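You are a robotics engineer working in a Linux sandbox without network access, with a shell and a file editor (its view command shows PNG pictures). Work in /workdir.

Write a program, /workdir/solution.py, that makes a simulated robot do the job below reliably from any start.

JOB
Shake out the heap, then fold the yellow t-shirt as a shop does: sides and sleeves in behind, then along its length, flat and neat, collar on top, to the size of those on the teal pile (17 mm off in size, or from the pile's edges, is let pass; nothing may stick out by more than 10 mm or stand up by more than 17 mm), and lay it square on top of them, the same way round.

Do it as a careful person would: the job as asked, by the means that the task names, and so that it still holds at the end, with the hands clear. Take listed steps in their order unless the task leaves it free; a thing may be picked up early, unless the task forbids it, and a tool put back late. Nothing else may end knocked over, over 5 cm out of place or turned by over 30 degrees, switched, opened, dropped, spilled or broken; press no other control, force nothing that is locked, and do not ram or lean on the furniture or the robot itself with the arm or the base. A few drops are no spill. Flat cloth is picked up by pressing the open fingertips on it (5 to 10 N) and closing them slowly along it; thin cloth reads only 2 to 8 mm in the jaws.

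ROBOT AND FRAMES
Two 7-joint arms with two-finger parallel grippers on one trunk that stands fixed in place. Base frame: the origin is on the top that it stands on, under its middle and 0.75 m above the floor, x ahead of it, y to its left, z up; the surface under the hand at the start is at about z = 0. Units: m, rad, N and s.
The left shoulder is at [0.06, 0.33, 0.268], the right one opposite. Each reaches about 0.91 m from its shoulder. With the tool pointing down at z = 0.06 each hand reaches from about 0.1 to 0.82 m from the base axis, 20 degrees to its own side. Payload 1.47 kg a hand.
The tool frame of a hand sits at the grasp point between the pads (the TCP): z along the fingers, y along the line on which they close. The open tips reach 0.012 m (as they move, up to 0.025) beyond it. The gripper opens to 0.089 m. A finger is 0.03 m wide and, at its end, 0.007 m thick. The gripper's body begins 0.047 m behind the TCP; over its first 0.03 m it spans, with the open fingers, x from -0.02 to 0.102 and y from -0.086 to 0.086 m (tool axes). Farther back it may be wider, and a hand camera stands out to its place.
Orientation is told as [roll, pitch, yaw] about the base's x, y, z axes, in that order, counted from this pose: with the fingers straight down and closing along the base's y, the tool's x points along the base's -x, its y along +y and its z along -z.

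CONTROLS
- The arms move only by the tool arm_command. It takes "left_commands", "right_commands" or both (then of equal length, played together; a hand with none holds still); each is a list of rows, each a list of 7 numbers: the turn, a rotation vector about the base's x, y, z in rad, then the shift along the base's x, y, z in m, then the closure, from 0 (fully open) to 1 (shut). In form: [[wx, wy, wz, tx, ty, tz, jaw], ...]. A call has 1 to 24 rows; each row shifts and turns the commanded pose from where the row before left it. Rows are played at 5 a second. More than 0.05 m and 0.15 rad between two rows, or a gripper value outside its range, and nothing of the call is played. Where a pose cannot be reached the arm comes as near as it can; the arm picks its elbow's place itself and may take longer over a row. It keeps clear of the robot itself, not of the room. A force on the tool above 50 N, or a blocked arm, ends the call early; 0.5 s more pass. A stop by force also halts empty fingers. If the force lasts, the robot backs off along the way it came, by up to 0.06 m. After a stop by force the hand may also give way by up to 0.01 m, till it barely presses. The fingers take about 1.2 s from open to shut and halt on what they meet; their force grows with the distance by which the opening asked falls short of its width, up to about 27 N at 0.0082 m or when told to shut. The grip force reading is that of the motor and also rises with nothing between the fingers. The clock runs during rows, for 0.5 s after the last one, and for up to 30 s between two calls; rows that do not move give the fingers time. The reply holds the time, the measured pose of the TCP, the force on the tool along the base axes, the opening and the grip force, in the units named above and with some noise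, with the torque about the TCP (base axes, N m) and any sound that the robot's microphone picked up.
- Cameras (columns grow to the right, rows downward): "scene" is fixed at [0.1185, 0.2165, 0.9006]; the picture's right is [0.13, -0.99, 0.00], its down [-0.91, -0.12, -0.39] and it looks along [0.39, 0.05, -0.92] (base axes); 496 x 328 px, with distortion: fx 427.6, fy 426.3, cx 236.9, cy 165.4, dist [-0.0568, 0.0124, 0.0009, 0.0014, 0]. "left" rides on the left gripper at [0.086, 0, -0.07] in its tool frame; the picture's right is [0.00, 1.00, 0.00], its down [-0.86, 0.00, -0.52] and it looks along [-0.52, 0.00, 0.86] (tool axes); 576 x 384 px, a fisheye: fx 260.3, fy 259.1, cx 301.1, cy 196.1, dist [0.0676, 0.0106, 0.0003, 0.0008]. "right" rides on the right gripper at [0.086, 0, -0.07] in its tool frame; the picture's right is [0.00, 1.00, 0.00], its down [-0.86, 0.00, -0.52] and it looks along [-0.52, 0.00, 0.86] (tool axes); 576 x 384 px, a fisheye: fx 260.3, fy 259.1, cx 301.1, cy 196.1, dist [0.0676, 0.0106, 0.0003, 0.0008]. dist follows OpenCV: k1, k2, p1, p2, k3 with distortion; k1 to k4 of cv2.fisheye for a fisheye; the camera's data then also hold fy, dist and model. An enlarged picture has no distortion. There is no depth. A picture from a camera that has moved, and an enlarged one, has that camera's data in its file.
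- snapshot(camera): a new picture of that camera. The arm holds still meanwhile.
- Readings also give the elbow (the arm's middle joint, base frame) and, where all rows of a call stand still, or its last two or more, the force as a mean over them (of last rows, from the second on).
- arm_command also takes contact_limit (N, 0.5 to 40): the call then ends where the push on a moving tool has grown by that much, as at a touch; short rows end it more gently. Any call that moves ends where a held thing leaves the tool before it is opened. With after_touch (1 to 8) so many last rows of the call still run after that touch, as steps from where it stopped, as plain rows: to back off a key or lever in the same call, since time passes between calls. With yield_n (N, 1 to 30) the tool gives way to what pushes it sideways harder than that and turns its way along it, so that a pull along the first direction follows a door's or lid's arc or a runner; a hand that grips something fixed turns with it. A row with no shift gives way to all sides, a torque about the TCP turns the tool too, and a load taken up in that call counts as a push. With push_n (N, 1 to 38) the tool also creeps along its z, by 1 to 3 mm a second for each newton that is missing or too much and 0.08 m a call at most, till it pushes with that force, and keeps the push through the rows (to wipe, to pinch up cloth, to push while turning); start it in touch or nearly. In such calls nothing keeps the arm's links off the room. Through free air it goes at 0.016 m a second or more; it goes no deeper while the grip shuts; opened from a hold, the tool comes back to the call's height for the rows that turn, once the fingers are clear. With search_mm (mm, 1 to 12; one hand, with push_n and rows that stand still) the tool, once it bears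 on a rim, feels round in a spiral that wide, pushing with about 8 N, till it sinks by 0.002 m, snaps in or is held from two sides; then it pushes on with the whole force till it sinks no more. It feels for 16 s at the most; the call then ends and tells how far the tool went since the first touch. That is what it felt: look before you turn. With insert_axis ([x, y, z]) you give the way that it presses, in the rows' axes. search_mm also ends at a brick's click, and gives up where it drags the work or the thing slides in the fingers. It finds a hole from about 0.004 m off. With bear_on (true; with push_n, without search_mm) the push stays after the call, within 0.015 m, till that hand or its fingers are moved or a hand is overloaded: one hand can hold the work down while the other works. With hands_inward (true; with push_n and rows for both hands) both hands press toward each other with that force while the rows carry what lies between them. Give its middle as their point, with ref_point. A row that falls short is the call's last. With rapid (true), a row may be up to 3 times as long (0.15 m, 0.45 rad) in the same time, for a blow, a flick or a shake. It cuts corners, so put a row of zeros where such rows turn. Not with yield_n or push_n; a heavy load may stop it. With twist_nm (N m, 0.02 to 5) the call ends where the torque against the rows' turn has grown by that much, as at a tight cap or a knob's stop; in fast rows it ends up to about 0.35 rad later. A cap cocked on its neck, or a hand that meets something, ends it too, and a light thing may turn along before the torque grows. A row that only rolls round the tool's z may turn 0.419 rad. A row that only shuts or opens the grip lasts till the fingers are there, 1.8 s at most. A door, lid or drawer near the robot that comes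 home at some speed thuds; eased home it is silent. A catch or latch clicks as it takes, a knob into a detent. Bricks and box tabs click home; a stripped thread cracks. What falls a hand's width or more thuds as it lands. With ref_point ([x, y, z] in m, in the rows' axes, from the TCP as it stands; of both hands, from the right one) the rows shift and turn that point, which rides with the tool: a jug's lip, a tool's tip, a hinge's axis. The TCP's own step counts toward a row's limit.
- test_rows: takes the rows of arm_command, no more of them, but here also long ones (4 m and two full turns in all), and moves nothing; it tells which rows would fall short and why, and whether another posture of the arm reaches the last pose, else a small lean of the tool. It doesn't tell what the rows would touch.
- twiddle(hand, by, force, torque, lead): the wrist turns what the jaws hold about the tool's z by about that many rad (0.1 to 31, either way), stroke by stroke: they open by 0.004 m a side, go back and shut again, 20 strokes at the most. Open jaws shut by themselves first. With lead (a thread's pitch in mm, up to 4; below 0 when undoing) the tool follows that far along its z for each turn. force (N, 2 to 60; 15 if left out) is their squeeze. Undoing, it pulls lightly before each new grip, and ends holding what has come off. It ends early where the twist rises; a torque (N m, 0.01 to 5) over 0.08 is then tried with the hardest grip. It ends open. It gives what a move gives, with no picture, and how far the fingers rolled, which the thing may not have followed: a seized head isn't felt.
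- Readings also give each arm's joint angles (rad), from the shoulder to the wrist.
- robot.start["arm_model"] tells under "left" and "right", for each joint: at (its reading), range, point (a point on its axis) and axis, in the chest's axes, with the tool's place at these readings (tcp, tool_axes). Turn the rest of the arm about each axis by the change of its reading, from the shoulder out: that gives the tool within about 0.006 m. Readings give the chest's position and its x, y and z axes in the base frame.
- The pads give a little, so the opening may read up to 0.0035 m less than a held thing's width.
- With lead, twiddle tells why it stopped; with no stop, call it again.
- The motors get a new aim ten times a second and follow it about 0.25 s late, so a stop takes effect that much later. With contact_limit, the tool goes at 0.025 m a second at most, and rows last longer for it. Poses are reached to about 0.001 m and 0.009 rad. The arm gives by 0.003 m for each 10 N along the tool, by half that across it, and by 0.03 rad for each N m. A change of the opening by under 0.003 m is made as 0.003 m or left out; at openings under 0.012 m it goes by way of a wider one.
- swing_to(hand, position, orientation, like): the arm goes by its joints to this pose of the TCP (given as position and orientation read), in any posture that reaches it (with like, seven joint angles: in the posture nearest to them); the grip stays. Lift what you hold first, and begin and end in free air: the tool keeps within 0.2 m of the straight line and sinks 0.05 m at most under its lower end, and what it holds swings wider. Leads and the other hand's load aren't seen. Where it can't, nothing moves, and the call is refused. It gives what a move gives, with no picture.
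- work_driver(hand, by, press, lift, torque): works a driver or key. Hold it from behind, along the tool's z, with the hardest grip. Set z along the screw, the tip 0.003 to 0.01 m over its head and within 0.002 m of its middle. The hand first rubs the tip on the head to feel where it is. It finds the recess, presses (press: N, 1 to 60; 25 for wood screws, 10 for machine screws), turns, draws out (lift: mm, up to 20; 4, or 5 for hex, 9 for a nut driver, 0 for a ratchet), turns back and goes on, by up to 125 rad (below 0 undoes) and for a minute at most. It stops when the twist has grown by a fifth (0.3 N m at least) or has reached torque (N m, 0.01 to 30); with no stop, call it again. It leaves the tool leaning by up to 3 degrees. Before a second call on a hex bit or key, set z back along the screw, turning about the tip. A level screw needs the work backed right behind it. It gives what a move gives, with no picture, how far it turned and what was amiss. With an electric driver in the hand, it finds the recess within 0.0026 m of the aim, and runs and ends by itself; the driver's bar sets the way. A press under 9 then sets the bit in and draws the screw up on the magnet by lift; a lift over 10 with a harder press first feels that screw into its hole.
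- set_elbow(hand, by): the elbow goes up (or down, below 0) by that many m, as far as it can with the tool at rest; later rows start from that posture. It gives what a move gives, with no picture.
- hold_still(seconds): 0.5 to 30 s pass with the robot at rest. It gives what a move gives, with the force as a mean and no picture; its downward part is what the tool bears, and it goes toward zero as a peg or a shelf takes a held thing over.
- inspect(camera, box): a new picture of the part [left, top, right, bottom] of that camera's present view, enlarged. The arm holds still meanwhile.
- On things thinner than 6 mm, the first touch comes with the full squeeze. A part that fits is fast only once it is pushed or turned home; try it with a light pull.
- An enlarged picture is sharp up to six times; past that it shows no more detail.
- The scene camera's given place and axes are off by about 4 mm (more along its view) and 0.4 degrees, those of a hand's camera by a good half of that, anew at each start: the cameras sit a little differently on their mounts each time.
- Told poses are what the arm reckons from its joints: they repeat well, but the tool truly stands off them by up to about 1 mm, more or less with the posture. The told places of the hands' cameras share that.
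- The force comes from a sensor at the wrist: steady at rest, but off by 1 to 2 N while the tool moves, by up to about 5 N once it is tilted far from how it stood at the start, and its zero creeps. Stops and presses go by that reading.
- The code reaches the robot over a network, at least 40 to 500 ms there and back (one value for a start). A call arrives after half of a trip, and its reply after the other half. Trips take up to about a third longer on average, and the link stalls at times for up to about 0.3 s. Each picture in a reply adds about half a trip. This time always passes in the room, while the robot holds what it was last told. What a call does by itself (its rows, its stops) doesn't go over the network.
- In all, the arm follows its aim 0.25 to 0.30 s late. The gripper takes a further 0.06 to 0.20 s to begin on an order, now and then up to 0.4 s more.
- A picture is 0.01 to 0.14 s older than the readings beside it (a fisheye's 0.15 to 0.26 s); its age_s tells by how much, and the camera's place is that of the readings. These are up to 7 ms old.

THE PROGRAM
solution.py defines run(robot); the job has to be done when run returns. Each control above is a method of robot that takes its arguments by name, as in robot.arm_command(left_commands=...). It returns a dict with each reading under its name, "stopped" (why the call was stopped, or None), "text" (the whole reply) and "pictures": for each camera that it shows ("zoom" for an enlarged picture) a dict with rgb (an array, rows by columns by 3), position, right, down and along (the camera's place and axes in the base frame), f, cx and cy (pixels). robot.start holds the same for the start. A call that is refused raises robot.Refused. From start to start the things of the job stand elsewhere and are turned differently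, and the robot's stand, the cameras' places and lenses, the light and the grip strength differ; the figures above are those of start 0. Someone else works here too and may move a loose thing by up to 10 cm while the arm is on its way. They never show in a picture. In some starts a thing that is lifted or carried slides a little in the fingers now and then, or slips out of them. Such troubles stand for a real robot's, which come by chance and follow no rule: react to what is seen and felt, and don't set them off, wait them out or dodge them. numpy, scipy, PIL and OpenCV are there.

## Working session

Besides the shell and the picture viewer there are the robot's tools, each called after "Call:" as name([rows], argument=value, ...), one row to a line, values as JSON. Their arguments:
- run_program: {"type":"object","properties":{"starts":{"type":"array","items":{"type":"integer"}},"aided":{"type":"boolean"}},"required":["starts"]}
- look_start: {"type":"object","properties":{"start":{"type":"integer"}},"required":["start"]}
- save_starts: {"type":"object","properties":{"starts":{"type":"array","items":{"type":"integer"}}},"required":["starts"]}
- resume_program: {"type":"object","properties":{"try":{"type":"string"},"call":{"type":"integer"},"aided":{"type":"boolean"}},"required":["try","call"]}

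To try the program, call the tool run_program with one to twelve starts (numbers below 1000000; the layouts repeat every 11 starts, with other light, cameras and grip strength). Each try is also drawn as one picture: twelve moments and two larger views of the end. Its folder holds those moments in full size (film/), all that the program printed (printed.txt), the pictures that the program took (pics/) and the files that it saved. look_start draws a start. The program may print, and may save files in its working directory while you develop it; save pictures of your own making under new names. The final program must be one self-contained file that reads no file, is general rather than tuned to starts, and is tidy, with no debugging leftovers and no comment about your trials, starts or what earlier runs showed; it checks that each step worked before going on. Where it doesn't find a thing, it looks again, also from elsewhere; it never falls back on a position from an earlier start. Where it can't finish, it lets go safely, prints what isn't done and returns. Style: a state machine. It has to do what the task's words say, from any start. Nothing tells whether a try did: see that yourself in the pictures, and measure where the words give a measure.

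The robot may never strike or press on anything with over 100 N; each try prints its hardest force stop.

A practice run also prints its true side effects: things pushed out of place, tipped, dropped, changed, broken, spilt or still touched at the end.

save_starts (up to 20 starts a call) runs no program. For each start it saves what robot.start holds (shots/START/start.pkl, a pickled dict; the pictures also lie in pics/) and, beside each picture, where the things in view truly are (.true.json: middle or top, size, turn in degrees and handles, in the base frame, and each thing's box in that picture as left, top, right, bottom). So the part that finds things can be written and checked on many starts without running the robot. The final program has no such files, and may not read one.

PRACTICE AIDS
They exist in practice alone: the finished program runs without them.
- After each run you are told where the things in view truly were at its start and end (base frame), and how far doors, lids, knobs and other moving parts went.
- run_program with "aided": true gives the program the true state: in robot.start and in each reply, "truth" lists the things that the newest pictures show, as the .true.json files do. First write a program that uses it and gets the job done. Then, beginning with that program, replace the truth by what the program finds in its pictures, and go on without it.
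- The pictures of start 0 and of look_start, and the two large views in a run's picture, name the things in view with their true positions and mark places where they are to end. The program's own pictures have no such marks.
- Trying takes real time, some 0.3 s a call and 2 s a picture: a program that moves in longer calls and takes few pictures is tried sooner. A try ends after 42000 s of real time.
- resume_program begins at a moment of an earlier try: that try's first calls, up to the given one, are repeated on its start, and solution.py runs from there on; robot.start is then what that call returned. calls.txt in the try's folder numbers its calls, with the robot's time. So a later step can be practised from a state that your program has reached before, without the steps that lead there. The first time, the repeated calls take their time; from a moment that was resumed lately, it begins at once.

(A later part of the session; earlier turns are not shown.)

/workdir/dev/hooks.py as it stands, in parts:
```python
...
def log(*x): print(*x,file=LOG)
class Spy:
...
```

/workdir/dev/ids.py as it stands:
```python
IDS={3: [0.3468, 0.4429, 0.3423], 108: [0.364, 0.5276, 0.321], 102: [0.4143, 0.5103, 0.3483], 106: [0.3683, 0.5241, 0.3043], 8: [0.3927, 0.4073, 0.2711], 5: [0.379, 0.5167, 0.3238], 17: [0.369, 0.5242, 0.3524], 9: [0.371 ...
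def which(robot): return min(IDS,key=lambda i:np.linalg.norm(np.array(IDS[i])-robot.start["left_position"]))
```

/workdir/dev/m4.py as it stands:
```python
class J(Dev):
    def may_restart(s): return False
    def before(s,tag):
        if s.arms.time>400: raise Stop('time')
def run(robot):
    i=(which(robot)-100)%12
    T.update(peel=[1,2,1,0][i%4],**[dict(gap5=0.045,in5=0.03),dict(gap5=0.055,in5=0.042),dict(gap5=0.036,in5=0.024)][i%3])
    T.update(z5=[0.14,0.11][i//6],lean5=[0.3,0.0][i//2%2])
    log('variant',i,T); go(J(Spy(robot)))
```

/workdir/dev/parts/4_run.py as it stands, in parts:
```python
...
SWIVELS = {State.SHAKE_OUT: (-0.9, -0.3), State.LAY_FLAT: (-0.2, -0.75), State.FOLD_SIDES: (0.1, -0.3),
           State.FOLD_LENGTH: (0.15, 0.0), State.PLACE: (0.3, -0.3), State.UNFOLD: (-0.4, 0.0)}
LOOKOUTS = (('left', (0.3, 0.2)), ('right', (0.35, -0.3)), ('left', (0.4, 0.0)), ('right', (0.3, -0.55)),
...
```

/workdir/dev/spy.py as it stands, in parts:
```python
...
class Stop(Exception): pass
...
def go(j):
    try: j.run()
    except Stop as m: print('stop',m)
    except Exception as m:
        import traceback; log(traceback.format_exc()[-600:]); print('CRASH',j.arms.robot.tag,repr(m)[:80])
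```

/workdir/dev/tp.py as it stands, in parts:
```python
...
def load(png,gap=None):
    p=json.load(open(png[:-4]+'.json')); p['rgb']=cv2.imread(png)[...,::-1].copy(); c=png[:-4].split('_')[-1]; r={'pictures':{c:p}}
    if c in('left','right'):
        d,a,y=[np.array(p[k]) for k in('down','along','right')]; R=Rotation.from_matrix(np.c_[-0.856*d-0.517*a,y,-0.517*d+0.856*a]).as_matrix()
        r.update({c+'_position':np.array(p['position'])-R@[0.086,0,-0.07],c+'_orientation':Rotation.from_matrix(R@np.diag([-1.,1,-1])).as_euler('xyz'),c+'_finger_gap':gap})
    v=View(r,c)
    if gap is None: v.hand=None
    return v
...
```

```bash
cd /workdir; cat dev/parts/1_see.py
```

```text
# ---------------------------------------------------------------- pictures

class View:
    """One picture with its camera; for a hand camera also the fingers that block its sight."""

    def __init__(self, reply, camera):
        picture = reply['pictures'][camera]
        self.rgb = np.ascontiguousarray(picture['rgb'], np.uint8)
        self.position = np.array(picture['position'], float)
        u, _, vt = np.linalg.svd(np.array([picture['right'], picture['down'], picture['along']]))
        self.axes = u @ vt
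        self.focal = np.array([picture['f'], picture.get('fy', picture['f'])])
        self.centre = np.array([picture['cx'], picture['cy']])
        self.dist = np.array(picture.get('dist', np.zeros(5)), float)
        self.fisheye = picture.get('model') == 'fisheye'
        self.hand = None
        if camera in HANDS:
            self.hand = (np.array(reply[camera + '_position']), tool_axes(reply, camera),
                         reply[camera + '_finger_gap'])

    def project(self, points):
        q = (points - self.position) @ self.axes.T
        if self.fisheye:
            r = norm(q[..., :2]) + 1e-12
            theta = np.arctan2(r, q[..., 2])
            scale = theta * np.polyval([*self.dist[3::-1], 1], theta ** 2) / r
        else:
            depth = np.maximum(q[..., 2], 1e-3)
            r2 = np.minimum((norm(q[..., :2]) / depth) ** 2, 2.0)
            scale = np.polyval([self.dist[1], self.dist[0], 1], r2) / depth
        return q[..., :2] * scale[..., None] * self.focal + self.centre

    def sees(self, points):
        pixels = self.project(points)
        height, width = self.rgb.shape[:2]
        seen = np.all((pixels > 2) & (pixels < [width - 3, height - 3]), axis=-1)
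        if self.hand is None:
            return seen
        tcp, axes, gap = self.hand
        eye, ray = (self.position - tcp) @ axes, (points - self.position) @ axes
        drop = np.maximum(-ray[..., 0], 1e-6)
        depth = eye[2] + ray[..., 2] * (eye[0] - 0.018) / drop
        aside = np.abs(eye[1] + ray[..., 1] * (eye[0] + 0.018) / drop)
        between = (aside < gap / 2 - 0.008) & (depth > -0.02)
        in_lens = norm((pixels - self.centre) / self.focal) < 1.1
        return seen & in_lens & ((depth > (0.02 if gap > 0.08 else 0.031)) | between)


class Grid:
    """Square cells on a level plane; rows run along -x and columns along -y."""
    COARSE = 4

    def __init__(self, x0, x1, y0, y1, cell=0.002):
        self.corner, self.cell = np.array([x1, y1]), cell
        rows, columns = (int(span / cell / self.COARSE) + 1 for span in (x1 - x0, y1 - y0))
        self.shape = (rows * self.COARSE, columns * self.COARSE)
        knots = np.stack(np.mgrid[:rows, :columns], -1) * self.COARSE + (self.COARSE - 1) / 2
        self.knots = self.to_table(knots)

    @classmethod
    def around(cls, centre, half, cell):
        return cls(centre[0] - half, centre[0] + half, centre[1] - half, centre[1] + half, cell)

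    def to_table(self, cells):
        return self.corner - np.asarray(cells) * self.cell

    def points(self, mask):
        return self.to_table(np.argwhere(mask))

    def _spread(self, values):
        return cv2.resize(values.astype(np.float32), self.shape[::-1])

    def _plane(self, z):
        return np.dstack([self.knots, np.full(self.knots.shape[:2], z)])

    def sample(self, view, image, z):
        """The image as it would look painted on the plane at height z."""
        return cv2.remap(image, self._spread(view.project(self._plane(z))), None, cv2.INTER_LINEAR)

    def seen(self, view, z):
        return self._spread(view.sees(self._plane(z))) > 0.99


def yellowness(r, g, b):
    """Positive on the yellow cloth and on its brown print."""
    return np.minimum(((r + g) / 2 - b) / ((r + g + b) / 3 + 8) - 0.34, (r - g) / (r + g + 8) + 0.02)


def brownness(r, g, b):
    """The hue, from about 0.3 on the yellow cloth to twice that on its print."""
    return (r - g) / np.maximum(r - b, 0.25 * r + 4)


def tealness(r, g, b):
    return (np.minimum(g, b) - r) / ((r + g + b) / 3 + 8) - 0.3


def fuse(views, grid, z, colour):
    """The least colour score of the views that see each cell, and where any of them does."""
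    score = np.full(grid.shape, np.inf, np.float32)
    for view in views:
        rgb = cv2.GaussianBlur(view.rgb.astype(np.float32), (0, 0), 0.7)
        here = grid.sample(view, colour(*cv2.split(rgb)), z)
        score = np.where(grid.seen(view, z), np.minimum(score, here), score)
    seen = np.isfinite(score)
    return np.where(seen, score, -1), seen


def disc(radius):
    return cv2.getStructuringElement(cv2.MORPH_ELLIPSE, (2 * radius + 1, 2 * radius + 1))


class Patch:
    """The largest region of a mask, with its holes filled and its outline in table coordinates."""
    STEP = 0.002

    def __init__(self, grid, contour, seen):
        self.grid = grid
        self.mask = cv2.drawContours(np.zeros(grid.shape, np.uint8), [contour], 0, 1, cv2.FILLED)
        self.area = self.mask.sum() * grid.cell ** 2
        self.centre = grid.points(self.mask).mean(0)
        grown = cv2.dilate(np.pad(self.mask, 2), disc(2)) > 0
        self.whole = bool(np.pad(seen, 2)[grown].all())
        line = grid.to_table(contour[:, 0, ::-1])
        if np.sum(line[:, 0] * np.roll(line[:, 1], -1) - line[:, 1] * np.roll(line[:, 0], -1)) < 0:
            line = line[::-1]
        line = sum(np.roll(line, k, 0) for k in range(-1, 2)) / 3
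        tangent = np.roll(line, -2, 0) - np.roll(line, 2, 0)
        line += grid.cell / 2 * tangent[:, ::-1] * [1, -1] / (norm(tangent)[:, None] + 1e-9)
        line = np.vstack([line, line[:1]])
        run = np.r_[0, np.cumsum(norm(np.diff(line, axis=0)))]
        steps = np.arange(0, run[-1], self.STEP)
        self.outline = np.c_[np.interp(steps, run, line[:, 0]), np.interp(steps, run, line[:, 1])]

    @classmethod
    def largest(cls, grid, mask, seen, least_area):
        mask = cv2.morphologyEx(mask.astype(np.uint8), cv2.MORPH_OPEN, disc(1))
        mask = cv2.morphologyEx(mask, cv2.MORPH_CLOSE, disc(1))
        contours = cv2.findContours(mask, cv2.RETR_EXTERNAL, cv2.CHAIN_APPROX_NONE)[0]
        contour = max(contours, key=cv2.contourArea, default=None)
        if contour is None or cv2.contourArea(contour) * grid.cell ** 2 < least_area:
            return None
        return cls(grid, contour, seen)

    def corners(self, reach=0.024, least_turn=0.6):
        """Indices into the outline of its outward corners, counter-clockwise."""
        k = int(reach / self.STEP)
        before = self.outline - np.roll(self.outline, k, 0)
        after = np.roll(self.outline, -k, 0) - self.outline
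        turn = np.arctan2(before[:, 0] * after[:, 1] - before[:, 1] * after[:, 0],
                          np.sum(before * after, 1))
        peak = np.max([np.roll(turn, i) for i in range(-k, k + 1)], 0)
        return np.flatnonzero((turn == peak) & (turn > least_turn))

    def between(self, start, end):
        """The outline from one index counter-clockwise to another."""
        return np.roll(self.outline, -start, 0)[:(end - start) % len(self.outline) + 1]


def find_patch(views, grid, z, colour, least_area=0.004):
    score, seen = fuse(views, grid, z, colour)
    return Patch.largest(grid, score > 0, seen, least_area)


def find_print(views, shirt, z):
    """The middle of the round print on the chest, or None if it does not show in full."""
    score, seen = fuse(views, shirt.grid, z, brownness)
    inside = shirt.mask > 0
    plain = np.percentile(score[inside], 40)
    spot = Patch.largest(shirt.grid, inside & (score > plain + 0.11), seen, 0.004)
    if spot is None:
        return None
    radii = norm(spot.outline - spot.centre)
    return spot.centre if radii.std() < 0.2 * radii.mean() else None


def heights(views, grid, low, high, step=0.003):
    """The height of the surface in each cell: the plane on which the views' textures agree."""
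    def blur(image, metres):
        return cv2.GaussianBlur(image, (0, 0), metres / grid.cell)

    textures = []
    for view in views:
        grey = np.log(view.rgb.astype(np.float32) @ np.float32([0.4, 0.5, 0.1]) + 8)
        fine = cv2.GaussianBlur(grey, (0, 0), 0.7) - cv2.GaussianBlur(grey, (0, 0), 3.0)
        textures.append(fine / np.sqrt(cv2.GaussianBlur(fine ** 2, (0, 0), 4.0) + 1e-6))
    levels = np.arange(low, high, step)
    agreement = []
    for z in levels:
        layers = [grid.sample(v, t, z) * grid.seen(v, z) for v, t in zip(views, textures)]
        agreement.append(blur(sum(layers) ** 2 - sum(layer ** 2 for layer in layers), 0.007))
    agreement = np.array(agreement)
    best = np.clip(agreement.argmax(0), 1, len(levels) - 2)
    below, at, above = (np.take_along_axis(agreement, best[None] + k, 0)[0] for k in (-1, 0, 1))
    shift = np.clip(0.5 * (above - below) / np.maximum(2 * at - above - below, 1e-6), -1, 1)
    return cv2.medianBlur((levels[best] + step * shift).astype(np.float32), 5)


def level(views):
    """Correct the cameras' given height so that the bare table comes out at zero."""
    x, y, _ = np.mean([view.position for view in views], 0)
    grid = Grid(max(x - 0.22, 0.1), min(x + 0.22, WALL - 0.02), y - 0.22, min(y + 0.22, TABLE[3] - 0.04))
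    cloth = np.maximum(fuse(views, grid, 0, yellowness)[0], fuse(views, grid, 0, tealness)[0]) > 0
    bare = cv2.dilate(cloth.astype(np.uint8), disc(15)) == 0
    bare &= sum(grid.seen(view, 0) * 1 for view in views) == len(views)
    if bare.sum() > 1500:
        floor = np.median(heights(views, grid, -0.024, 0.025)[bare])
        for view in views:
            view.position[2] -= floor


# ---------------------------------------------------------------- what the outlines show

def crossings(local, values, axis=0):
    """Where an outline is lowest and highest in one coordinate at given values of the other."""
    rows = []
    for value in values:
        near = local[np.abs(local[:, axis] - value) < 0.0025, 1 - axis]
        rows.append((near.min(), near.max()) if len(near) else (np.nan, np.nan))
    return np.array(rows)


@dataclass
class Box:
    """A folded shirt: axes in its middle that point to the collar, its size and its outline."""
    axes: Axes
    length: float
    width: float
    fill: float
    outline: np.ndarray

    @property
    def size(self):
        return np.array([self.length, self.width])

    def across(self, along):
        """Axes halfway between the side edges at this place along the box, and the width there."""
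        right, left = crossings(self.outline, [along])[0]
        return Axes(self.axes.point(along, (right + left) / 2), self.axes.up), left - right

    def shoulders(self, inset, half=0.072):
        """Axes on the line that runs this far inside the shoulders."""
        middle = crossings(self.outline, [self.length / 2 - 0.05]).mean()
        along = np.nanmean(crossings(self.outline, [middle - half, middle + half], axis=1)[:, 1])
        return Axes(self.axes.point(along - inset, middle), self.axes.up)

    def stick_out(self):
        """How far the side edges and the fold reach beyond where most of each lies."""
        shares = np.linspace(-0.4, 0.4, 41)
        sides = crossings(self.outline, shares * self.length) * [-1, 1]
        fold = -crossings(self.outline, shares * self.width, axis=1)[:, 0]
        return max(np.nanmax(edge) - np.nanmedian(edge) for edge in (*sides.T, fold))


def fit_box(patch, towards):
    """The box along the patch's side edges whose collar end lies about towards a direction."""
    turn = np.radians(cv2.minAreaRect(patch.outline.astype(np.float32))[2])
    axes = Axes(patch.centre, heading(wrap(turn, angle(towards), np.pi / 2)))
    for _ in range(3):
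        local = axes.local(patch.outline)
        low, high = local[:, 0].min(), local[:, 0].max()
        along = low + (high - low) * np.linspace(0.12, 0.8, 16)
        slope, offset = np.polyfit(along - (low + high) / 2, crossings(local, along).mean(1), 1)
        axes = Axes(axes.point((low + high) / 2, offset), heading(angle(axes.up) + slope))
    local = axes.local(patch.outline)
    length, width = np.ptp(local, axis=0)
    return Box(axes, length, width, patch.area / (length * width), local)


def fit_pile(patch):
    """The box of a folded shirt; its collar is at the short side with the sloping shoulders."""
    _, size, turn = cv2.minAreaRect(patch.outline.astype(np.float32))
    lengthwise = heading(np.radians(turn + (0 if size[0] > size[1] else 90)))
    along = (patch.grid.points(patch.mask) - patch.centre) @ lengthwise
    ends = np.sum(along > along.max() - 0.015), np.sum(along < along.min() + 0.015)
    return fit_box(patch, lengthwise if ends[0] < ends[1] else -lengthwise)


def stand_up(views, shirt, base):
    """By how much the highest part of a folded shirt rises above most of it."""
    grid = Grid.around(shirt.centre, 0.15, 0.0015)
    inside = cv2.erode(find_patch(views, grid, base + 0.02, yellowness).mask, disc(10)) > 0
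    surface = heights(views, grid, base - 0.01, base + 0.08)[inside]
    return np.percentile(surface, 98) - np.median(surface)


def diameter(outline):
    """The two points of an outline that lie farthest apart."""
    hull = cv2.convexHull(outline.astype(np.float32))[:, 0].astype(float)
    apart = norm(hull[:, None] - hull)
    return hull[list(np.unravel_index(apart.argmax(), apart.shape))]


@dataclass
class Hem:
    """Axes from the middle of the hem into the shirt, and the hem's width."""
    axes: Axes
    width: float


def find_hem(shirt, chest):
    """The straight edge between two corners that is most like a hem, if there is one."""
    best, least = None, 9.0
    corners = shirt.corners()
    for start in corners:
        for end in corners:
            edge = shirt.between(start, end)
            width = norm(edge[-1] - edge[0])
            if not 0.22 < width < 0.36:
                continue
            axes = Axes((edge[0] + edge[-1]) / 2, left_of(unit(edge[-1] - edge[0])))
            bend = np.abs(axes.local(edge)[:, 0]).max()
            cost = (bend / 0.012) ** 2 + ((width - 0.315) / 0.04) ** 2
            if chest is not None:
                cost += np.sum(((axes.local(chest) - [0.26, 0]) / 0.04) ** 2)
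            if cost < least:
                best, least = Hem(axes, width), cost
    return best


def sleeve_ends(outline, hem):
    """The points that reach farthest to either side, away from the hem."""
    along, across = hem.axes.local(outline).T
    bonus = np.minimum(along - 0.2, 0)
    return outline[[np.argmax(bonus + across), np.argmax(bonus - across)]]


@dataclass
class Spread:
    """A shirt that lies open and face up: axes from the middle of its hem, and its outline."""
    axes: Axes
    outline: np.ndarray

    def ends(self, across):
        """The hem and the top edge at these places across the shirt."""
        return crossings(self.outline, across, axis=1)


def fit_spread(shirt, chest):
    """The shirt's axes if its body lies flat from the hem to both shoulders, else None."""
    hem = find_hem(shirt, chest)
    if hem is None or chest is None:
        return None
    axes, width = Axes(hem.axes.origin, unit(chest - hem.axes.origin)), hem.width
    spread = Spread(axes, axes.local(shirt.outline))
    sides = crossings(spread.outline, np.linspace(0.03, 0.17, 8)) * [-1, 1]
    tops = spread.ends(np.linspace(-0.1, 0.1, 9))[:, 1]
    flat = width > 0.29 and np.all(np.abs(sides - width / 2) < 0.025) and np.all(tops > 1.2 * width)
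    return spread if flat else None
```

```bash
cd /workdir; cat dev/mockrun.py dev/mv.py dev/swv.py dev/spy.py dev/mk.sh; wc -l dev/mock.py dev/fake.py
```

```text
exec(open('dev/fake.py').read())
for n in map(int,sys.argv[1:]):
    rng=np.random.default_rng(n); m=Mock(n,False); W={}; S=g['Spy'].__init__
    def init(s,r): S(s,r); m.spy=s
    g['Spy'].__init__=init; ac=m.arm_command
    def cmd(**k):
        c=len(m.warn); r=ac(**k)
        for _,w in m.warn[c:]:
            for a,v in w.items(): W[m.spy.tag+' '+a]=min(v,W.get(m.spy.tag+' '+a,9))
        return r
    m.arm_command=cmd; g['run'](m); g['Spy'].__init__=S
    print(n,'%.0f sw %.3f'%(m.t,m.swing),*['%s %.3f;'%(k,v) for k,v in W.items() if v<(0.1 if ' j' in k else -0.01 if 'unreach' in k else 0)][:5],flush=True)
"""mv.py N: verbose mock run"""
exec(open('dev/fake.py').read())
n=int(sys.argv[1]); rng=np.random.default_rng(int(os.environ.get('SEED',n))); m=Mock(n,False); S=g['Spy'].__init__
def init(s,r): S(s,r); m.spy=s
g['Spy'].__init__=init; ac=m.arm_command
def cmd(**k):
    c=len(m.warn); r=ac(**k)
    for _,w in m.warn[c:]:
        w={a:round(v,3) for a,v in w.items() if v<(0.1 if ' j' in a else -0.005 if 'unreach' in a else 0)}
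        if w: print(m.spy.tag,m.calls,w,*[np.round(r[h+k_],2) for h in('left','right') for k_ in('_position','_joint angles')])
    return r
m.arm_command=cmd; g['run'](m)
"""record the tool paths between parkings, replay them with the pinv model for several swivels, print margins"""
import sys,io,contextlib; sys.path.insert(0,'dev')
exec(open('dev/fake.py').read()); S0=g['Spy'].__init__
B=np.arange(-1.2,1.21,0.3); H=('left','right')
def fkv(K,q):
    n=len(q); R=np.tile(np.eye(3),(n,1,1)); t=np.zeros((n,3)); P=[];A=[]
    for i in range(7):
        P.append(R@K.pt[i]+t); A.append(R@K.ax[i]); Q=Rot.from_rotvec((q[:,i]-K.q0[i])[:,None]*K.ax[i]).as_matrix()
        t=t+np.einsum('nij,nj->ni',R,K.pt[i]-Q@K.pt[i]); R=R@Q
    return R@K.tcp+t,R@K.R,np.stack(P,1),np.stack(A,1)
def play(K,q,W):
    out=[]; p0,R0=W[0]; jump=np.zeros(len(q)); marg=np.full(len(q),9.)
    for p1,R1 in W[1:]:
        rv=Rot.from_matrix(R1@R0.T).as_rotvec(); qo=q.copy(); d=max(np.linalg.norm(p1-p0)/0.05,np.linalg.norm(rv)/0.15)
        if d>1e-6:
          for j in list(np.linspace(0,1,int(2+2*d))[1:])+[1]:
            pp,RR,P,A=fkv(K,q); e=np.c_[p0+(p1-p0)*j-pp,0.3*Rot.from_matrix(Rot.from_rotvec(rv*j).as_matrix()@R0@RR.transpose(0,2,1)).as_rotvec()]
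            Jt=np.concatenate([np.cross(A,pp[:,None]-P),0.3*A],2); q=q+(Jt@np.linalg.solve(Jt.transpose(0,2,1)@Jt+4e-4*np.eye(6),e[...,None]))[...,0]
        if d>1e-6 or not out: pp,RR,P,A=fkv(K,q); T=pp-0.247*RR[:,:,2]; t=np.linspace(0,1,5)[:,None,None]; S=np.concatenate([P[:,1]+(P[:,3]-P[:,1])*t[2:],P[:,3]+(P[:,4]-P[:,3])*t[1:],[T,T+0.08*RR[:,:,2],T+0.16*RR[:,:,2]]]).transpose(1,0,2)
        m=np.minimum(q-K.lim[:,0],K.lim[:,1]-q); m[:,3]+=0.3; marg=np.minimum(marg,m.min(1)); jump=np.maximum(jump,np.abs(q-qo).max(1)/max(d,1)); out.append(S); p0,R0=p1,R1
    return np.array(out),marg,jump,q
res={}
for n in map(int,sys.argv[1:]):
    segs=[]
    class M(Mock):
        def check(s,note): pass
        def solve(s,h): return s.q[h],0
        def reply(s,pics=None):
            s.jump=0; r=Mock.reply(s,pics)
            for h in H: r.update({h+'_position':list(s.cmd[h][0]),h+'_orientation':Rot.from_matrix(s.cmd[h][1]@R0.T).as_euler('xyz').tolist()})
            return r
        def row_done(s):
            if segs:
                for h in H: segs[-1][h].append(tuple(s.cmd[h]))
    rng=np.random.default_rng(n); m=M(n,False); m.jump=0
    def init(s,r): S0(s,r); m.spy=s
    g['Spy'].__init__=init
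    def unwind(a,h,sw):
        if h=='left': segs.append({'tag':m.spy.tag})
        at=a.at[h]; sg=1 if h=='left' else -1; az=g['azimuth'](h,at[:2]); segs[-1][h]=[tuple(m.cmd[h])]
        segs[-1]['q'+h]=np.array([g['joints_for'](m.start,h,*m.cmd[h],[-sg*az-b,-0.3,b,2.3,0,1.1,sg*(at[3]-az+np.pi)]) for b in B])
    g['Arms'].unwind=unwind
    with contextlib.redirect_stdout(io.StringIO()): g['run'](m)
    for s in segs:
        if s['tag'] not in os.environ.get('ONLY',s['tag']): continue
        o={h:play(m.K[h],s['q'+h].copy(),s[h]) for h in H}; sc={}
        for h in H:
            S,marg,jump,q=o[h]; pole=np.hypot(S[...,0]+0.02,S[...,1]).min((0,2))-0.07; low=S[:,:,:7,2].min((0,2))-0.12
            sc[h]=np.array([marg,jump,np.minimum(pole,low),np.abs(q-np.c_[q[:,0]*0,q[:,1],q[:,2]*0,q[:,3:]])[:,[0,2]].max(1)])
        D=np.linalg.norm(o['left'][0][::2,:,None,:,None]-o['right'][0][::2,None,:,None,:],axis=-1).min((0,3,4))-0.095
        res.setdefault(s['tag'],[]).append((sc,D))
np.set_printoptions(linewidth=200,precision=2,suppress=True)
for tag,L in res.items():
    D=np.min([d for _,d in L],0); sc={h:np.array([s[h] for s,_ in L]) for h in H}; v={}
    for h in H: a=sc[h]; v[h]=(a[:,0].min(0),a[:,1].max(0),a[:,2].min(0),a[:,3].max(0))
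    ok={h:np.minimum.reduce([v[h][0]/0.6,(0.9-v[h][1])/0.4,v[h][2]/0.04,np.full(len(B),1.)]) for h in H}
    S=np.minimum(np.minimum(ok['left'][:,None],ok['right']),D/0.02)-0.03*(v['left'][3][:,None]+v['right'][3]); i,j=np.unravel_index(S.argmax(),S.shape)
    print(tag,'best %.1f %.1f'%(B[i],B[j]),'arms %.3f'%D[i,j],*['%s lim %.2f jump %.2f room %.3f wind %.1f'%(h[0],*[x[k] for x in v[h]]) for h,k in zip(H,(i,j))],'| L',np.round(np.clip(S[:,j],-1,1),1),'R',np.round(np.clip(S[i],-1,1),1))
    if tag in os.environ.get('TAGS',''):
        for h in H: print('  ',h,'lim',v[h][0],'jump',v[h][1],'room',v[h][2],'wind',v[h][3])
        print(np.round(D*1e3).astype(int))

def mm(v): return np.round(np.asarray(v,float)*1e3).astype(int).tolist() if np.isfinite(v).all() else np.round(np.asarray(v,float)*1e3).tolist()
def boxlog(tag,b):
    s=np.linspace(-0.47,0.47,11)*b.length; e=crossings(b.outline,s)
    log('BOX',tag,mm(b.axes.origin),'%.3f'%angle(b.axes.up),'len',mm(b.length),'wid',mm(b.width),'fill %.2f'%b.fill,'R',mm(e[:,0]),'L',mm(e[:,1]))
_lv=level
def level(V):
    z=V[0].position[2]; _lv(V); log('LEVEL %.4f'%(V[0].position[2]-z))
TAGS=dict(find_pile='pile0',shake_out='shake',lay_flat='flat',fold_sides='sides',fold_length='length',place='place',inspect='end',unfold='unfold')
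class Stop(Exception): pass
class Dev(Job):
    def before(s,tag): pass
    def after(s,tag,nxt): return nxt
    def measure_pile(s,near):
        spy=s.arms.robot; t=spy.tag; spy.tag='pile'; Job.measure_pile(s,near); boxlog('pile %.4f'%s.pile_top,s.pile); spy.tag=t
    def look(s,*a,**k):
        spy=s.arms.robot; g=Job.look(s,*a,**k); tr(spy,spy.tag); log('SEEN',mm(g.shirt.centre),'area %.3f'%g.shirt.area,g.chest)
        if spy.tag in('length','place','end','unfold'):
            b=fit_box(g.shirt,s.lies.up); boxlog(dict(length='strip',place='packet').get(spy.tag,spy.tag),b)
            if spy.tag=='end': log('OFF',mm(s.pile.axes.local(b.axes.origin)),'%.1f deg'%np.degrees(wrap(angle(b.axes.up)-angle(s.pile.axes.up))))
        return g
def _wrap(name,tag):
    def f(s):
        s.arms.robot.tag=tag; log('STATE',tag,'%.0f'%s.arms.time); s.before(tag)
        try: nxt=getattr(Job,name)(s)
        except Mishap as m: log('MISHAP',m); raise
        return s.after(tag,nxt)
    setattr(Dev,name,f)
for _n,_t in TAGS.items(): _wrap(_n,_t)
def go(j):
    try: j.run()
    except Stop as m: print('stop',m)
    except Exception as m:
        import traceback; log(traceback.format_exc()[-600:]); print('CRASH',j.arms.robot.tag,repr(m)[:80])
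#!/bin/sh
# mk.sh tail... : parts + hooks + ids + tails -> solution.py
cd /workdir; cat dev/parts/*.py dev/hooks.py dev/ids.py dev/spy.py "$@" > solution.py; python3 -m py_compile solution.py; date
  84 dev/mock.py
  23 dev/fake.py
 107 total
```

```bash
cd /workdir; cat dev/fake.py; cat dev/mock.py; cat dev/hooks.py; diff dev/bak018/3_job.py dev/parts/3_job.py; diff dev/bak018/4_run.py dev/parts/4_run.py
```

```text
"""run the tail on the mock with faked perception, to catch typos"""
import sys; sys.path.insert(0,'dev')
from mock import *
from tp import load,pics,runs
g={'__name__':'__main__'}; exec(open('solution.py').read(),g); A=np.array
def poly(ax,P,chest=None):
    ax=Ax(ax.origin+rng.normal(0,0.012,2),hd(g['angle'](ax.up)+rng.normal(0,0.06))); G=g['Grid'](*g['TABLE']); import cv2; m=np.zeros(G.shape,np.uint8); Q=A([ax.point(*p) for p in P]); cv2.fillPoly(m,[np.round((G.corner-Q)/G.cell)[:,::-1].astype(np.int32)],1)
    return g['Sight']([],g['Patch'].largest(G,m>0,np.ones(G.shape,bool),0.004),None if chest is None else ax.point(chest))
Ax=g['Axes']; hd=g['heading']; rect=lambda l,w:[(-l/2,-w/2),(l/2,-w/2),(l/2,w/2),(-l/2,w/2)]
tee=[(0,-.16),(.27,-.16),(.29,-.245),(.42,-.17),(.43,0),(.42,.17),(.29,.245),(.27,.16),(0,.16)]
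def behold(j,v,z):
    t=j.arms.robot.tag; L=j.lies; c=j.clear_of_pile
    return {'shake':lambda:poly(Ax(A([.48,.28]),hd(.5)),[(-.12,0),(0,-.08),(.12,0),(0,.08)]) if L.origin[1]>0 else poly(c(g['SPREAD']),tee,.26),
      'flat':lambda:poly(c(Ax(A([.34,-.29]),hd(0))),[(0,-.16),(.27,-.245),(.3,0),(.27,.245),(0,.16)],.26),'sides':lambda:poly(c(g['SPREAD']),tee,.26),
      'length':lambda:poly(L,rect(.435,.18),.04)}.get(t,lambda:poly(L,rect(.224,.19),-.06))()
def mp(j,near):
    j.arms.park(); j.views_close(near,.06,.04); P=[t for t in j.arms.robot.start['truth'] if t['name'].startswith('folded')][0]
    j.pile=g['fit_box'](poly(Ax(A(P['centre'][:2])+eval(os.environ.get('DP','0')),hd(np.radians(P['yaw']+90))),rect(.226,.186)).shirt,hd(0)); j.pile_top=.041
g['Job'].behold=behold; g['Job'].measure_pile=mp; g['Job'].has_moved=lambda *a:False; g['Job'].search=lambda j,c:A([.48,.28]) if c is g['yellowness'] else A([.2,.08])
g['find_faults']=lambda *a:[]
_t=g['Hold'].tauten; g['Hold'].tauten=lambda h,most,ease:_t(h,max(.245-h.half,.001) if most>.1 else .002,ease)
import io,contextlib,os
exec(os.environ.get('X',''),g)
"""kinematic stand-in for the robot: checks row limits, reach, joint limits, shelf, wall, table, arm-arm distance"""
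import sys,pickle,json,numpy as np
sys.path.insert(0,'/workdir/dev')
from kin import Kin
from scipy.spatial.transform import Rotation as Rot
R0=np.diag([-1.,1.,-1.])
def segd(a,b,c,d):
    t=np.linspace(0,1,9)[:,None]; P=a+(b-a)*t; Q=c+(d-c)*t
    return np.linalg.norm(P[:,None]-Q[None],axis=2).min()
class Refused(Exception): pass
class Mock:
    Refused=Refused
    def __init__(s,n,verbose=True):
        d=pickle.load(open(f'/workdir/shots/{n}/start.pkl','rb')); s.start=d; s.n=n; s.verbose=verbose
        s.things=sum([json.load(open(f'/workdir/shots/{n}/pics/000_{c}.true.json'))['things'] for c in('left','right','scene')],[]); d['truth']=s.things
        s.K={h:Kin(d['arm_model'][h],np.array([0,0,0.268])) for h in('left','right')}
        s.q={h:s.K[h].q0.copy() for h in s.K}; s.cmd={h:list(s.K[h].fk(s.q[h])[:2]) for h in s.K}; s.gap={h:0.0888 for h in s.K}
        s.t=0; s.calls=0; s.shelf=0.45 if n%11==6 else 0.50; s.wall=s.shelf+0.24; s.warn=[]
    def caps(s,h):
        p,R,P,A=s.K[h].fk(s.q[h]); x,y,z=R.T; T=p-0.247*z; g=s.gap[h]/2
        return {'upper':(P[1],P[3],0.055),'fore':(P[3],P[4],0.05),'wrist':(P[4],T,0.045),'axis':(T,p-0.08*z,0.045),'palm':(p-0.065*z-0.06*y,p-0.065*z+0.06*y,0.025),
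          'cam':(p-0.075*z+0.03*x,p-0.075*z+0.086*x,0.02),'f1':(p+0.01*z+(g+.004)*y,p-0.05*z+(g+.015)*y,0.011),'f2':(p+0.01*z-(g+.004)*y,p-0.05*z-(g+.015)*y,0.011),'base':(P[1],P[1]*[1,1,0]+[0,0,0.07],0.06)}
    def check(s,note):
        C={h:s.caps(h) for h in s.K}
        for h in C:
            for k,(a,b,r) in C[h].items():
                P=a+(b-a)*np.linspace(0,1,7)[:,None]
                d=np.hypot(np.maximum(s.shelf-P[:,0],0),np.maximum(np.maximum(0.575-P[:,2],P[:,2]-0.66),0)).min()-r
                note(h+' '+k+' shelf',d,0.008); note(h+' '+k+' wall',s.wall-P[:,0].max()-r,0.004)
                if k[0]!='f' and k!='base' or k=='fore': note(h+' '+k+' table',P[:,2].min()-r,0.012)
                if k not in('base','upper'): note(h+' '+k+' pole',min(segd(a,b,np.array([-0.02,0,z]),np.array([-0.02,0,z+.2])) for z in(0,.2,.4))-r-0.015,0.005)
                if k in('axis','palm','cam','f1','f2','wrist'): note(h+' '+k+' ownbase',segd(a,b,*C[h]['base'][:2])-r-0.06,0.005)
        for k,(a,b,r) in C['left'].items():
            for k2,(c,d,r2) in C['right'].items():
                if np.linalg.norm(a+b-c-d)/2<0.5: note('arms '+k+'/'+k2,segd(a,b,c,d)-r-r2,0.005)
    def reply(s,pics=None):
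        r={'stopped':None,'text':'','time':s.t,'pictures':pics or {},'truth':s.things}
        for h in s.K:
            p,R,P,A=s.K[h].fk(s.q[h])
            r.update({h+'_position':p.tolist(),h+'_orientation':Rot.from_matrix(R@R0.T).as_euler('xyz').tolist(),h+'_force':[0,0,0],h+'_finger_gap':max(s.gap[h],0.006),h+'_joint angles':s.q[h].tolist(),h+'_elbow':P[3].tolist(),h+'_grasp_force':0})
        return r
    def row_done(s): pass
    def solve(s,h):
        K=s.K[h]; q=s.q[h].copy(); p0,R0_,_,_=K.fk(q); p1,R1=s.cmd[h]; rv=Rot.from_matrix(R1@R0_.T).as_rotvec()
        for j in (0.25,0.5,0.75,1,1,1,1,1,1,1,1):
            p=p0+(p1-p0)*j; R=Rot.from_rotvec(rv*j).as_matrix()@R0_
            pp,RR,P,A=K.fk(q); e=np.r_[p-pp,0.3*Rot.from_matrix(R@RR.T).as_rotvec()]
            if j==1 and np.linalg.norm(e)<3e-4: break
            J=np.vstack([np.cross(A,pp-P).T,0.3*A.T]); q+=J.T@np.linalg.solve(J@J.T+0.02**2*np.eye(6),e)
        s.jump=np.abs(q-s.q[h]).max()
        return q,np.linalg.norm(e)
    def swing_to(s,hand,position,orientation,like):
        s.calls+=1; s.t+=2; s.cmd[hand]=[np.array(position),Rot.from_euler('xyz',orientation).as_matrix()@R0]
        q,e=s.K[hand].ik(*s.cmd[hand],like); assert e<0.002,('swing',hand,e); s.swing=max(getattr(s,'swing',0),np.linalg.norm(s.K[hand].fk((q+s.q[hand])/2)[0]-position)); s.q[hand]=q; return s.reply()
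    def arm_command(s,left_commands=None,right_commands=None,rapid=False,**k):
        s.calls+=1; C={h:c for h,c in(('left',left_commands),('right',right_commands)) if c is not None}; n=len(list(C.values())[0]); m=3 if rapid else 1
        assert 1<=n<=24; W={}
        def note(k,v,lim):
            if v<lim and v<W.get(k,9): W[k]=v
        for i in range(n):
            still=True; dj=0
            for h,c in C.items():
                r=np.array(c[i]); assert np.linalg.norm(r[:3])<=0.15*m and np.linalg.norm(r[3:6])<=0.05*m and 0<=r[6]<=1,(h,r)
                s.cmd[h]=[s.cmd[h][0]+r[3:6],Rot.from_rotvec(r[:3]).as_matrix()@s.cmd[h][1]]
                g=0.089*(1-r[6]); dj=max(dj,abs(g-s.gap[h])); s.gap[h]=g; still&=np.abs(r[:6]).max()<1e-9
                q,e=s.solve(h); s.q[h]=q; note(h+' unreachable',-e,-0.002)
                mg=np.minimum(q-s.K[h].lim[:,0],s.K[h].lim[:,1]-q); mg[3]+=0.12; note(h+' j%d'%(mg.argmin()+1),mg.min(),0.25); note(h+' jump',0.9*m**0.5-s.jump,0)
            if still and dj>1e-4: note('jaw-only row',0,1)
            s.check(note); s.t+=0.2; s.row_done()
        s.t+=0.7
        if W:
            s.warn.append((s.calls,W))
            if s.verbose: print('MOCK',s.calls,getattr(s,'tag',''),*['%s %.3f;'%(k,v) for k,v in sorted(W.items(),key=lambda x:x[1])[:2]])
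        return s.reply()
    def snapshot(s,camera): s.calls+=1; s.t+=0.2; return {'pictures':{camera:s.start['pictures'][camera]},'text':''}
    def inspect(s,camera,box): s.calls+=1; s.t+=0.2; return s.reply({'zoom':s.start['pictures'][camera]})
    def hold_still(s,seconds): s.calls+=1; s.t+=seconds; return s.reply()
if __name__=='__main__':
    import io,contextlib
    for n in map(int,sys.argv[1:]):
        g={'__name__':'__main__'}; exec(open('/workdir/solution.py').read(),g); m=Mock(n); b=io.StringIO()
        try:
            with contextlib.redirect_stdout(b): g['run'](m)
        finally: print('start',n,'t=%.0f'%m.t,'calls',m.calls,'swing %.1f'%getattr(m,'swing',0),end=' '); print(*[l[5:]+' |' for l in b.getvalue().split('\n') if 'MOCK' in l or 'MISHAP' in l][:7])
# ---- dev hooks
import time,re
T0=time.time(); LOG=open('log.txt','a',buffering=1)
def log(*x): print(*x,file=LOG)
class Spy:
    def __init__(s,r): s.r=r; s.start=r.start; s.Refused=r.Refused; s.n=0; s.truth=None; s.tag=''; s.L=r.start
    def __getattr__(s,k):
        def f(**kw):
            L=getattr(s.r,k)(**kw); s.n+=1
            for t in L.get('truth',[]) or []:
                if t['name'].startswith('yellow'): s.truth=t
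            if k in('snapshot','inspect'): log('PIC #%d'%s.n,s.tag,kw['camera'],s.L.get(kw['camera']+'_finger_gap'))
            else:
                s.L=L; log('[%4.0fs t=%.1f #%d] %s'%(time.time()-T0,L['time'],s.n,s.tag),k,max([len(v) for v in kw.values() if isinstance(v,list)] or [0]),*['%s %s f%s g%.4f'%(h[0],np.round(L[h+'_position'],3).tolist(),L[h+'_force'],L[h+'_finger_gap']) for h in HANDS],'q',np.round(L['left_joint angles'],2).tolist(),np.round(L['right_joint angles'],2).tolist())
                x=[l for l in L['text'].split('\n') if not re.match(r'(time|left_|right_|chest|truth)',l)]
                if any(w in ' '.join(x) for w in('short','stopp','reach','thud')): log('   TEXT',' '.join(x)[:420])
            return L
        return f
def tr(spy,tag):
    t=spy.truth
    if t: log('  TRUTH',tag,t['own_corners'],'neck',t['neck'],'top',t['top_z'],'open',t['lies_open'])
8,10c8,10
< STRIP = Axes(np.array([0.385, -0.11]), heading(-0.52))
< T = dict(open=0.022, a_less=0.0, hem_less=0.002, short=0.005, low4=0.012, gap5=0.06, in5=0.022, half5=0.066,
<          lean5=-0.2, drop5=0.016, forward=0.0, turn5=0.0, half6=0.058, in6=0.004, gap6=0.036)
---
> STRIP = Axes(np.array([0.41, -0.035]), heading(-0.52))
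> T = dict(open=0.008, a_less=0.0, hem_less=0.002, short=0.0, peel=1, turn4=0.3, gap5=0.045, in5=0.03, z5=0.14,
>          lean5=0.2, drop5=0.012, half6=0.058, in6=0.004, gap6=0.036)
18,20c18,22
< def crosswise(axes, half, z, gap, splay=0.0):
<     """Grips on both sides of the axes' origin whose jaws close along the axes."""
<     yaw = wrap(angle(axes.up)) - 1.5 * np.pi
---
> def crosswise(axes, half, z, gap, splay=0.0, cameras=-1):
>     """Grips on both sides of the axes' origin whose jaws close along the axes.
> 
>     Both cameras stand out to the left (1) or to the right (-1)."""
>     yaw = wrap(angle(axes.up)) + (0.5 * cameras - 1) * np.pi
88,98c90,91
< def fold_length(hold, hem_part):
<     """Raise the strip by its middle till the hem swings under, and lay it down, fold last."""
<     start, high = hold.start, hem_part - T['low4']
<     hold.half += 0.005
<     hold.carry((start, 0.06, 0.12, 0.2), (start, 0.13, high - 0.02, 0.3), (start, 0.09, high, 0.3),
<                (start, 0.02, high - 0.015, 0.3), (start, -0.06, 0.135, 0.4), (start, -0.12, 0.06, 0.5),
<                (start, -0.145, 0.014 + 0.9 * hold.depth, 0.5))
< 
< 
< def place(hold, goal, hanging, top):
<     """Hang the packet by its collar end and lay it, fold first, on a surface at this height."""
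---
> def fold_length(hold, turn):
>     """Raise the strip's middle and draw it over the hem, which rolls under; the collar end stays low."""
100,104c93,115
<     hold.carry((start, -0.08, 0.14, 0.2), (start, -0.14, hanging + 0.04, 0.3),
<                *[(goal, -hanging - 0.004, top + hanging + 0.032, 0)] * 2)
<     hold.carry((goal, 0.006 - hanging, top + hanging + 0.007, 0), (goal, -0.1, top + 0.118, -0.1),
<                (goal, -0.03, top + 0.032 + T['drop5'], 0.7 * T['lean5']),
<                (goal, 0, top + T['drop5'] + 0.9 * hold.depth, T['lean5']))
---
>     hold.half += 0.005
>     way = [[(0.06, 0.12), (0.13, 0.18), (0.09, 0.2), (0.02, 0.185), (-0.08, 0.14), (-0.15, 0.07), (-0.19, 0.039)],
>            [(0.05, 0.08), (0.125, 0.125), (0.03, 0.12), (-0.08, 0.125), (-0.15, 0.155), (-0.21, 0.09), (-0.24, 0.039)],
>            [(0.06, 0.09), (0.15, 0.155), (0.04, 0.155), (-0.06, 0.16), (-0.12, 0.165), (-0.19, 0.085), (-0.22, 0.039)]][T['peel']]
>     pivot = start.point(way[-1][0] + 0.2)
>     end = Axes(pivot, heading(angle(start.up) + turn))
>     stops = [(start, along, z, 0.3) for along, z in way[:4]]
>     stops += [(end, along - way[-1][0] - 0.2, z, lean) for (along, z), lean in zip(way[4:], (0.3, 0.45, 0.5))]
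>     hold.carry(*stops)
>     return Axes(end.point(-0.1), end.up)
> 
> 
> def place(hold, goal, top):
>     """Raise the packet's edge and draw the packet sideways onto a pile of this height."""
>     start, high = hold.start, T['z5']
>     first, last = start.point(-0.02), goal.point(0.16)
>     turn = wrap(angle(goal.up) - angle(start.up))
>     pull = norm(last - first) / 3
>     bends = first, first - pull * start.up, last + pull * goal.up, last
>     curve = [Axes(np.array([(1 - t) ** 3, 3 * t * (1 - t) ** 2, 3 * t * t * (1 - t), t ** 3]) @ bends,
>                   heading(angle(start.up) + t * turn)) for t in np.linspace(0, 1, 5)]
>     hold.carry(*((axes, 0, high, 0.2) for axes in curve), (goal, 0.09, high, 0.1),
>                (goal, 0.03, top + 0.055, T['lean5']), (goal, 0, top + T['drop5'] + hold.depth, T['lean5']))
248,249c248
<         self.lies = Axes(line.point(-0.035), line.up)
<         fold_length(hold, strip.length - panel)
---
>         self.lies = fold_length(hold, np.clip(angle(self.pile.axes.up) + 0.7 - angle(line.up), -T['turn4'], 0))
261,264c260,266
<         line = packet.shoulders(T['in5'])
<         along, across = packet.axes.local(line.origin)
<         grips = crosswise(line, T['half5'], PRESS_Z + 0.001, T['gap5'], SPLAY)
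<         hold = self.take(grips, depth=ridge(T['gap5']), splay=0.22)
---
>         places = np.array([-0.08, 0.055])
>         gap = T['gap5']
>         near, far = np.c_[places, crossings(packet.outline, places)[:, 1] - T['in5'] + gap / 2]
>         line, goal = (Axes(axes.point(*(near + far) / 2), -left_of(unit(axes.point(*far) - axes.point(*near))))
>                       for axes in (packet.axes, self.pile.axes))
>         grips = crosswise(line, norm(far - near) / 2, PRESS_Z, gap, SPLAY, cameras=1)
>         hold = self.take(grips, depth=T['in5'] / 2, splay=0.2)
266,268c268,269
<         square = Axes(self.pile.axes.origin, heading(angle(self.pile.axes.up) + T['turn5']))
<         place(hold, Axes(square.point(along, across), square.up), along + packet.length / 2, self.pile_top)
<         self.arms.release(T['forward'] * square.up)
---
>         place(hold, goal, self.pile_top)
>         self.arms.release()
```

```bash
cd /workdir; for p in "0.385, -0.11" "0.385, -0.06"; do sed -i "s/^STRIP = .*/STRIP = Axes(np.array([$p]), heading(-0.52))/" dev/parts/3_job.py; dev/mk.sh dev/m4.py >/dev/null; echo "== $p"; cp solution.py /tmp/sol_$$.py; for n in 100 102 105 107 109 111; do (python3 dev/mockrun.py $n 2>&1 | grep -v '^variant\|lies folded' | tail -3 | cut -c1-330 > /tmp/mk_$n.txt) & done; wait; cat /tmp/mk_1{00,02,05,07,09,11}.txt; done; nproc
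```

```text
== 0.385, -0.11
100 207 sw 0.105 place arms axis/cam -0.011;
102 199 sw 0.066 place arms axis/cam -0.006;
105 196 sw 0.065 place arms fore/wrist -0.013; place arms fore/axis -0.013; end arms fore/wrist -0.013; end arms fore/axis -0.013;
107 191 sw 0.064 place arms axis/cam -0.011;
109 194 sw 0.070 place arms axis/cam -0.005; place arms fore/fore -0.022; place arms fore/wrist -0.017; end arms fore/fore -0.022; end arms fore/wrist -0.017;
111 200 sw 0.065 place arms axis/cam -0.009;
== 0.385, -0.06
100 201 sw 0.117 place arms axis/cam -0.005;
102 195 sw 0.066 place arms axis/cam -0.000;
105 191 sw 0.065 place arms fore/wrist -0.014; place arms fore/axis -0.014; end arms fore/wrist -0.014; end arms fore/axis -0.014;
107 190 sw 0.064 place arms axis/cam -0.003;
109 191 sw 0.070 place arms fore/fore -0.021; place arms fore/wrist -0.016; end arms fore/fore -0.021; end arms fore/wrist -0.016; end arms fore/axis -0.012;
111 190 sw 0.065 place arms axis/cam -0.001;
2
```

```bash
cd /workdir; ONLY=place,length TAGS=place timeout 550 python3 dev/swv.py 100 101 102 105 109 111 2>&1 | tail -16 | cut -c1-260; python3 dev/mv.py 109 2>&1 | tail -6 | cut -c1-400;  python3 dev/mv.py 105 2>&1 | tail -5 | cut -c1-400
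```

```text
length best 0.3 -0.6 arms 0.021 l lim 1.02 jump 0.33 room 0.097 wind 0.3 r lim 0.54 jump 0.28 room 0.155 wind 0.4 | L [-0.3  0.4  0.9  0.9  0.9  0.9  0.9 -1.  -1. ] R [ 0.8  0.8  0.9  0.7  0.5  0.3 -0.   0.7 -1. ]
place best -1.2 -1.2 arms 0.005 l lim 0.52 jump 0.32 room 0.062 wind 1.7 r lim 0.53 jump 0.25 room 0.018 wind 1.2 | L [ 0.1  0.1  0.1  0.1 -0.3 -0.5 -0.7 -0.8 -1. ] R [ 0.1 -0.  -0.2 -0.6 -1.  -1.  -1.  -1.  -1. ]
   left lim [0.52 0.51 0.5  0.5  0.51 0.51 0.53 0.54 0.56] jump [0.32 0.28 0.25 0.27 0.29 0.33 0.38 0.31 0.23] room [ 0.06  0.09  0.11  0.12  0.13  0.13  0.12  0.03 -0.01] wind [1.69 1.38 1.04 0.73 0.44 0.48 1.06 1.3  1.35]
   right lim [0.53 0.51 0.5  0.5  0.5  0.51 0.52 0.53 0.44] jump [0.25 0.26 0.31 0.6  0.41 0.25 0.25 0.24 0.25] room [ 0.02  0.02  0.02  0.   -0.04 -0.07 -0.07 -0.06 -0.06] wind [1.25 0.97 0.6  1.94 0.58 0.9  1.2  1.43 1.6 ]
[[  5   1  -2 -10  14  16  16  16 -18]
 [  4   0  -2  -9  13  17  17  17 -18]
 [  4   0  -3  -8  13  13  13  13 -18]
 [  3   0  -3  -7   3   3   3   3 -18]
 [ -4  -4  -4  -6  -4  -4  -4  -4 -18]
 [-10 -10 -10 -10 -10 -10 -10 -10 -18]
 [-13 -13 -13 -13 -13 -13 -13 -13 -18]
 [-14 -14 -16 -24 -14 -14 -14 -14 -18]
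 [-34 -40 -42 -39 -34 -34 -34 -34 -34]]
place 116 {'arms fore/fore': np.float64(-0.013), 'arms fore/wrist': np.float64(-0.008)} [0.35 0.1  0.08] [-0.06  0.09  0.57  2.42  0.33  0.87 -0.24] [0.23 0.17 0.08] [ 0.78  0.77  0.69  1.53 -0.55  1.4   2.13]
place 117 {'arms fore/fore': np.float64(-0.021), 'arms fore/wrist': np.float64(-0.016)} [0.37 0.11 0.13] [-0.09 -0.01  0.55  2.33  0.34  1.07 -0.25] [0.23 0.19 0.13] [ 0.82  0.75  0.71  1.38 -0.52  1.55  2.1 ]
end 118 {'arms fore/fore': np.float64(-0.021), 'arms fore/wrist': np.float64(-0.016), 'arms fore/axis': np.float64(-0.012), 'arms palm/cam': np.float64(-0.001)} [0.47 0.2  0.19] [-0.18 -0.11  0.48  2.24  0.06  0.99 -0.25] [ 0.46 -0.42  0.19] [-0.21 -0.16 -0.01  2.31 -0.    0.99  0.3 ]
The shirt lies folded on the pile.
place 117 {'arms fore/wrist': np.float64(-0.001)} [0.28 0.16 0.08] [ 0.2  -0.27  0.25  2.8   0.55  0.84 -0.23] [0.14 0.2  0.08] [ 0.74  0.7   0.85  1.74 -0.58  1.16  2.06]
place 118 {'arms fore/wrist': np.float64(-0.014), 'arms fore/axis': np.float64(-0.014)} [0.29 0.18 0.13] [ 0.16 -0.41  0.2   2.71  0.45  1.06 -0.19] [0.14 0.21 0.14] [ 0.73  0.64  0.89  1.65 -0.52  1.29  2.02]
end 119 {'arms fore/wrist': np.float64(-0.014), 'arms fore/axis': np.float64(-0.014)} [0.47 0.2  0.19] [ 0.04 -0.1   0.26  2.24  0.03  0.99  0.02] [ 0.46 -0.42  0.19] [-0.31 -0.16  0.09  2.31  0.02  0.99  0.02]
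The shirt lies folded on the pile.
```

```bash
cd /workdir; python3 - <<'E'
import json
for n in range(100,112):
    T=sum([json.load(open(f'shots/{n}/pics/000_{c}.true.json'))['things'] for c in('left','right','scene')],[])
    P=[t for t in T if t['name'].startswith('folded')][0]; print(n,P['centre'][:2],P['yaw']+90,end=' | ')
E
sed -i 's/State.FOLD_LENGTH: (0.15, 0.0), State.PLACE: (0.3, -0.3)/State.FOLD_LENGTH: (0.15, -0.5), State.PLACE: (-0.4, -0.7)/' dev/parts/4_run.py
cat > dev/m4.py <<'E'


class J(Dev):
    def may_restart(s): return False
    def before(s,tag):
        if s.arms.time>400: raise Stop('time')
def run(robot):
    i=(which(robot)-100)%12
    T.update(peel=[1,2,1,0][i%4],**[dict(gap5=0.045,in5=0.03),dict(gap5=0.055,in5=0.042),dict(gap5=0.036,in5=0.024)][i%3])
    T.update(z5=[0.14,0.11][i//6],lean5=0.3 if i in(0,1,4,7,8,10) else 0.0)
    log('variant',i,T); go(J(Spy(robot)))
E
dev/mk.sh dev/m4.py; python3 dev/mockrun.py 100 101 102 103 104 105 2>&1 | grep -v '^variant\|lies folded' | cut -c1-250 > /tmp/a.txt & python3 dev/mockrun.py 106 107 108 109 110 111 2>&1 | grep -v '^variant\|lies folded' | cut -c1-250 > /tmp/b.txt; wait; cat /tmp/a.txt /tmp/b.txt
```

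```text
100 [0.2, 0.133] 12.0 | 101 [0.206, 0.067] 14.0 | 102 [0.21, 0.049] 30.0 | 103 [0.235, 0.075] 33.0 | 104 [0.228, 0.081] 0.0 | 105 [0.199, 0.102] -11.0 | 106 [0.214, 0.094] 14.0 | 107 [0.2, 0.062] 14.0 | 108 [0.229, 0.044] 11.0 | 109 [0.258, 0.041] -31.0 | 110 [0.214, 0.06] -1.0 | 111 [0.2, 0.134] 12.0 | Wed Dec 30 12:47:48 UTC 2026
100 197 sw 0.064 place arms axis/cam -0.005;
101 200 sw 0.064 place arms axis/cam -0.011;
102 199 sw 0.066 place arms axis/cam -0.000;
103 198 sw 0.073 shake arms fore/wrist -0.002; shake arms fore/axis -0.002;
104 197 sw 0.065 place arms axis/cam -0.004;
105 199 sw 0.065
106 197 sw 0.067 place arms axis/cam -0.010;
107 196 sw 0.064 place arms axis/cam -0.003;
108 197 sw 0.067 place arms axis/cam -0.011;
109 197 sw 0.070
110 198 sw 0.065
111 196 sw 0.065 place arms axis/cam -0.001;
```

```bash
cd /workdir; sed -i 's/places = np.array(\[-0.08, 0.055\])/places = np.array([-0.083, 0.06])/' dev/parts/4_run.py; dev/mk.sh dev/m4.py; python3 dev/mv.py 101 2>&1 | tail -4 | cut -c1-300; python3 dev/mockrun.py 109 105 108 2>&1 | grep -v '^variant\|lies folded' | cut -c1-250
```

```text
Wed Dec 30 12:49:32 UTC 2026
place 117 {'arms axis/cam': np.float64(-0.004)} [0.22 0.16 0.08] [ 0.93 -0.45 -0.35  2.92  0.15  0.83  0.86] [0.08 0.11 0.08] [ 1.03  0.29  0.53  2.17 -0.24  0.89  1.37]
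The shirt lies folded on the pile.
109 198 sw 0.070
105 199 sw 0.065
108 197 sw 0.067 place arms axis/cam -0.003;
```

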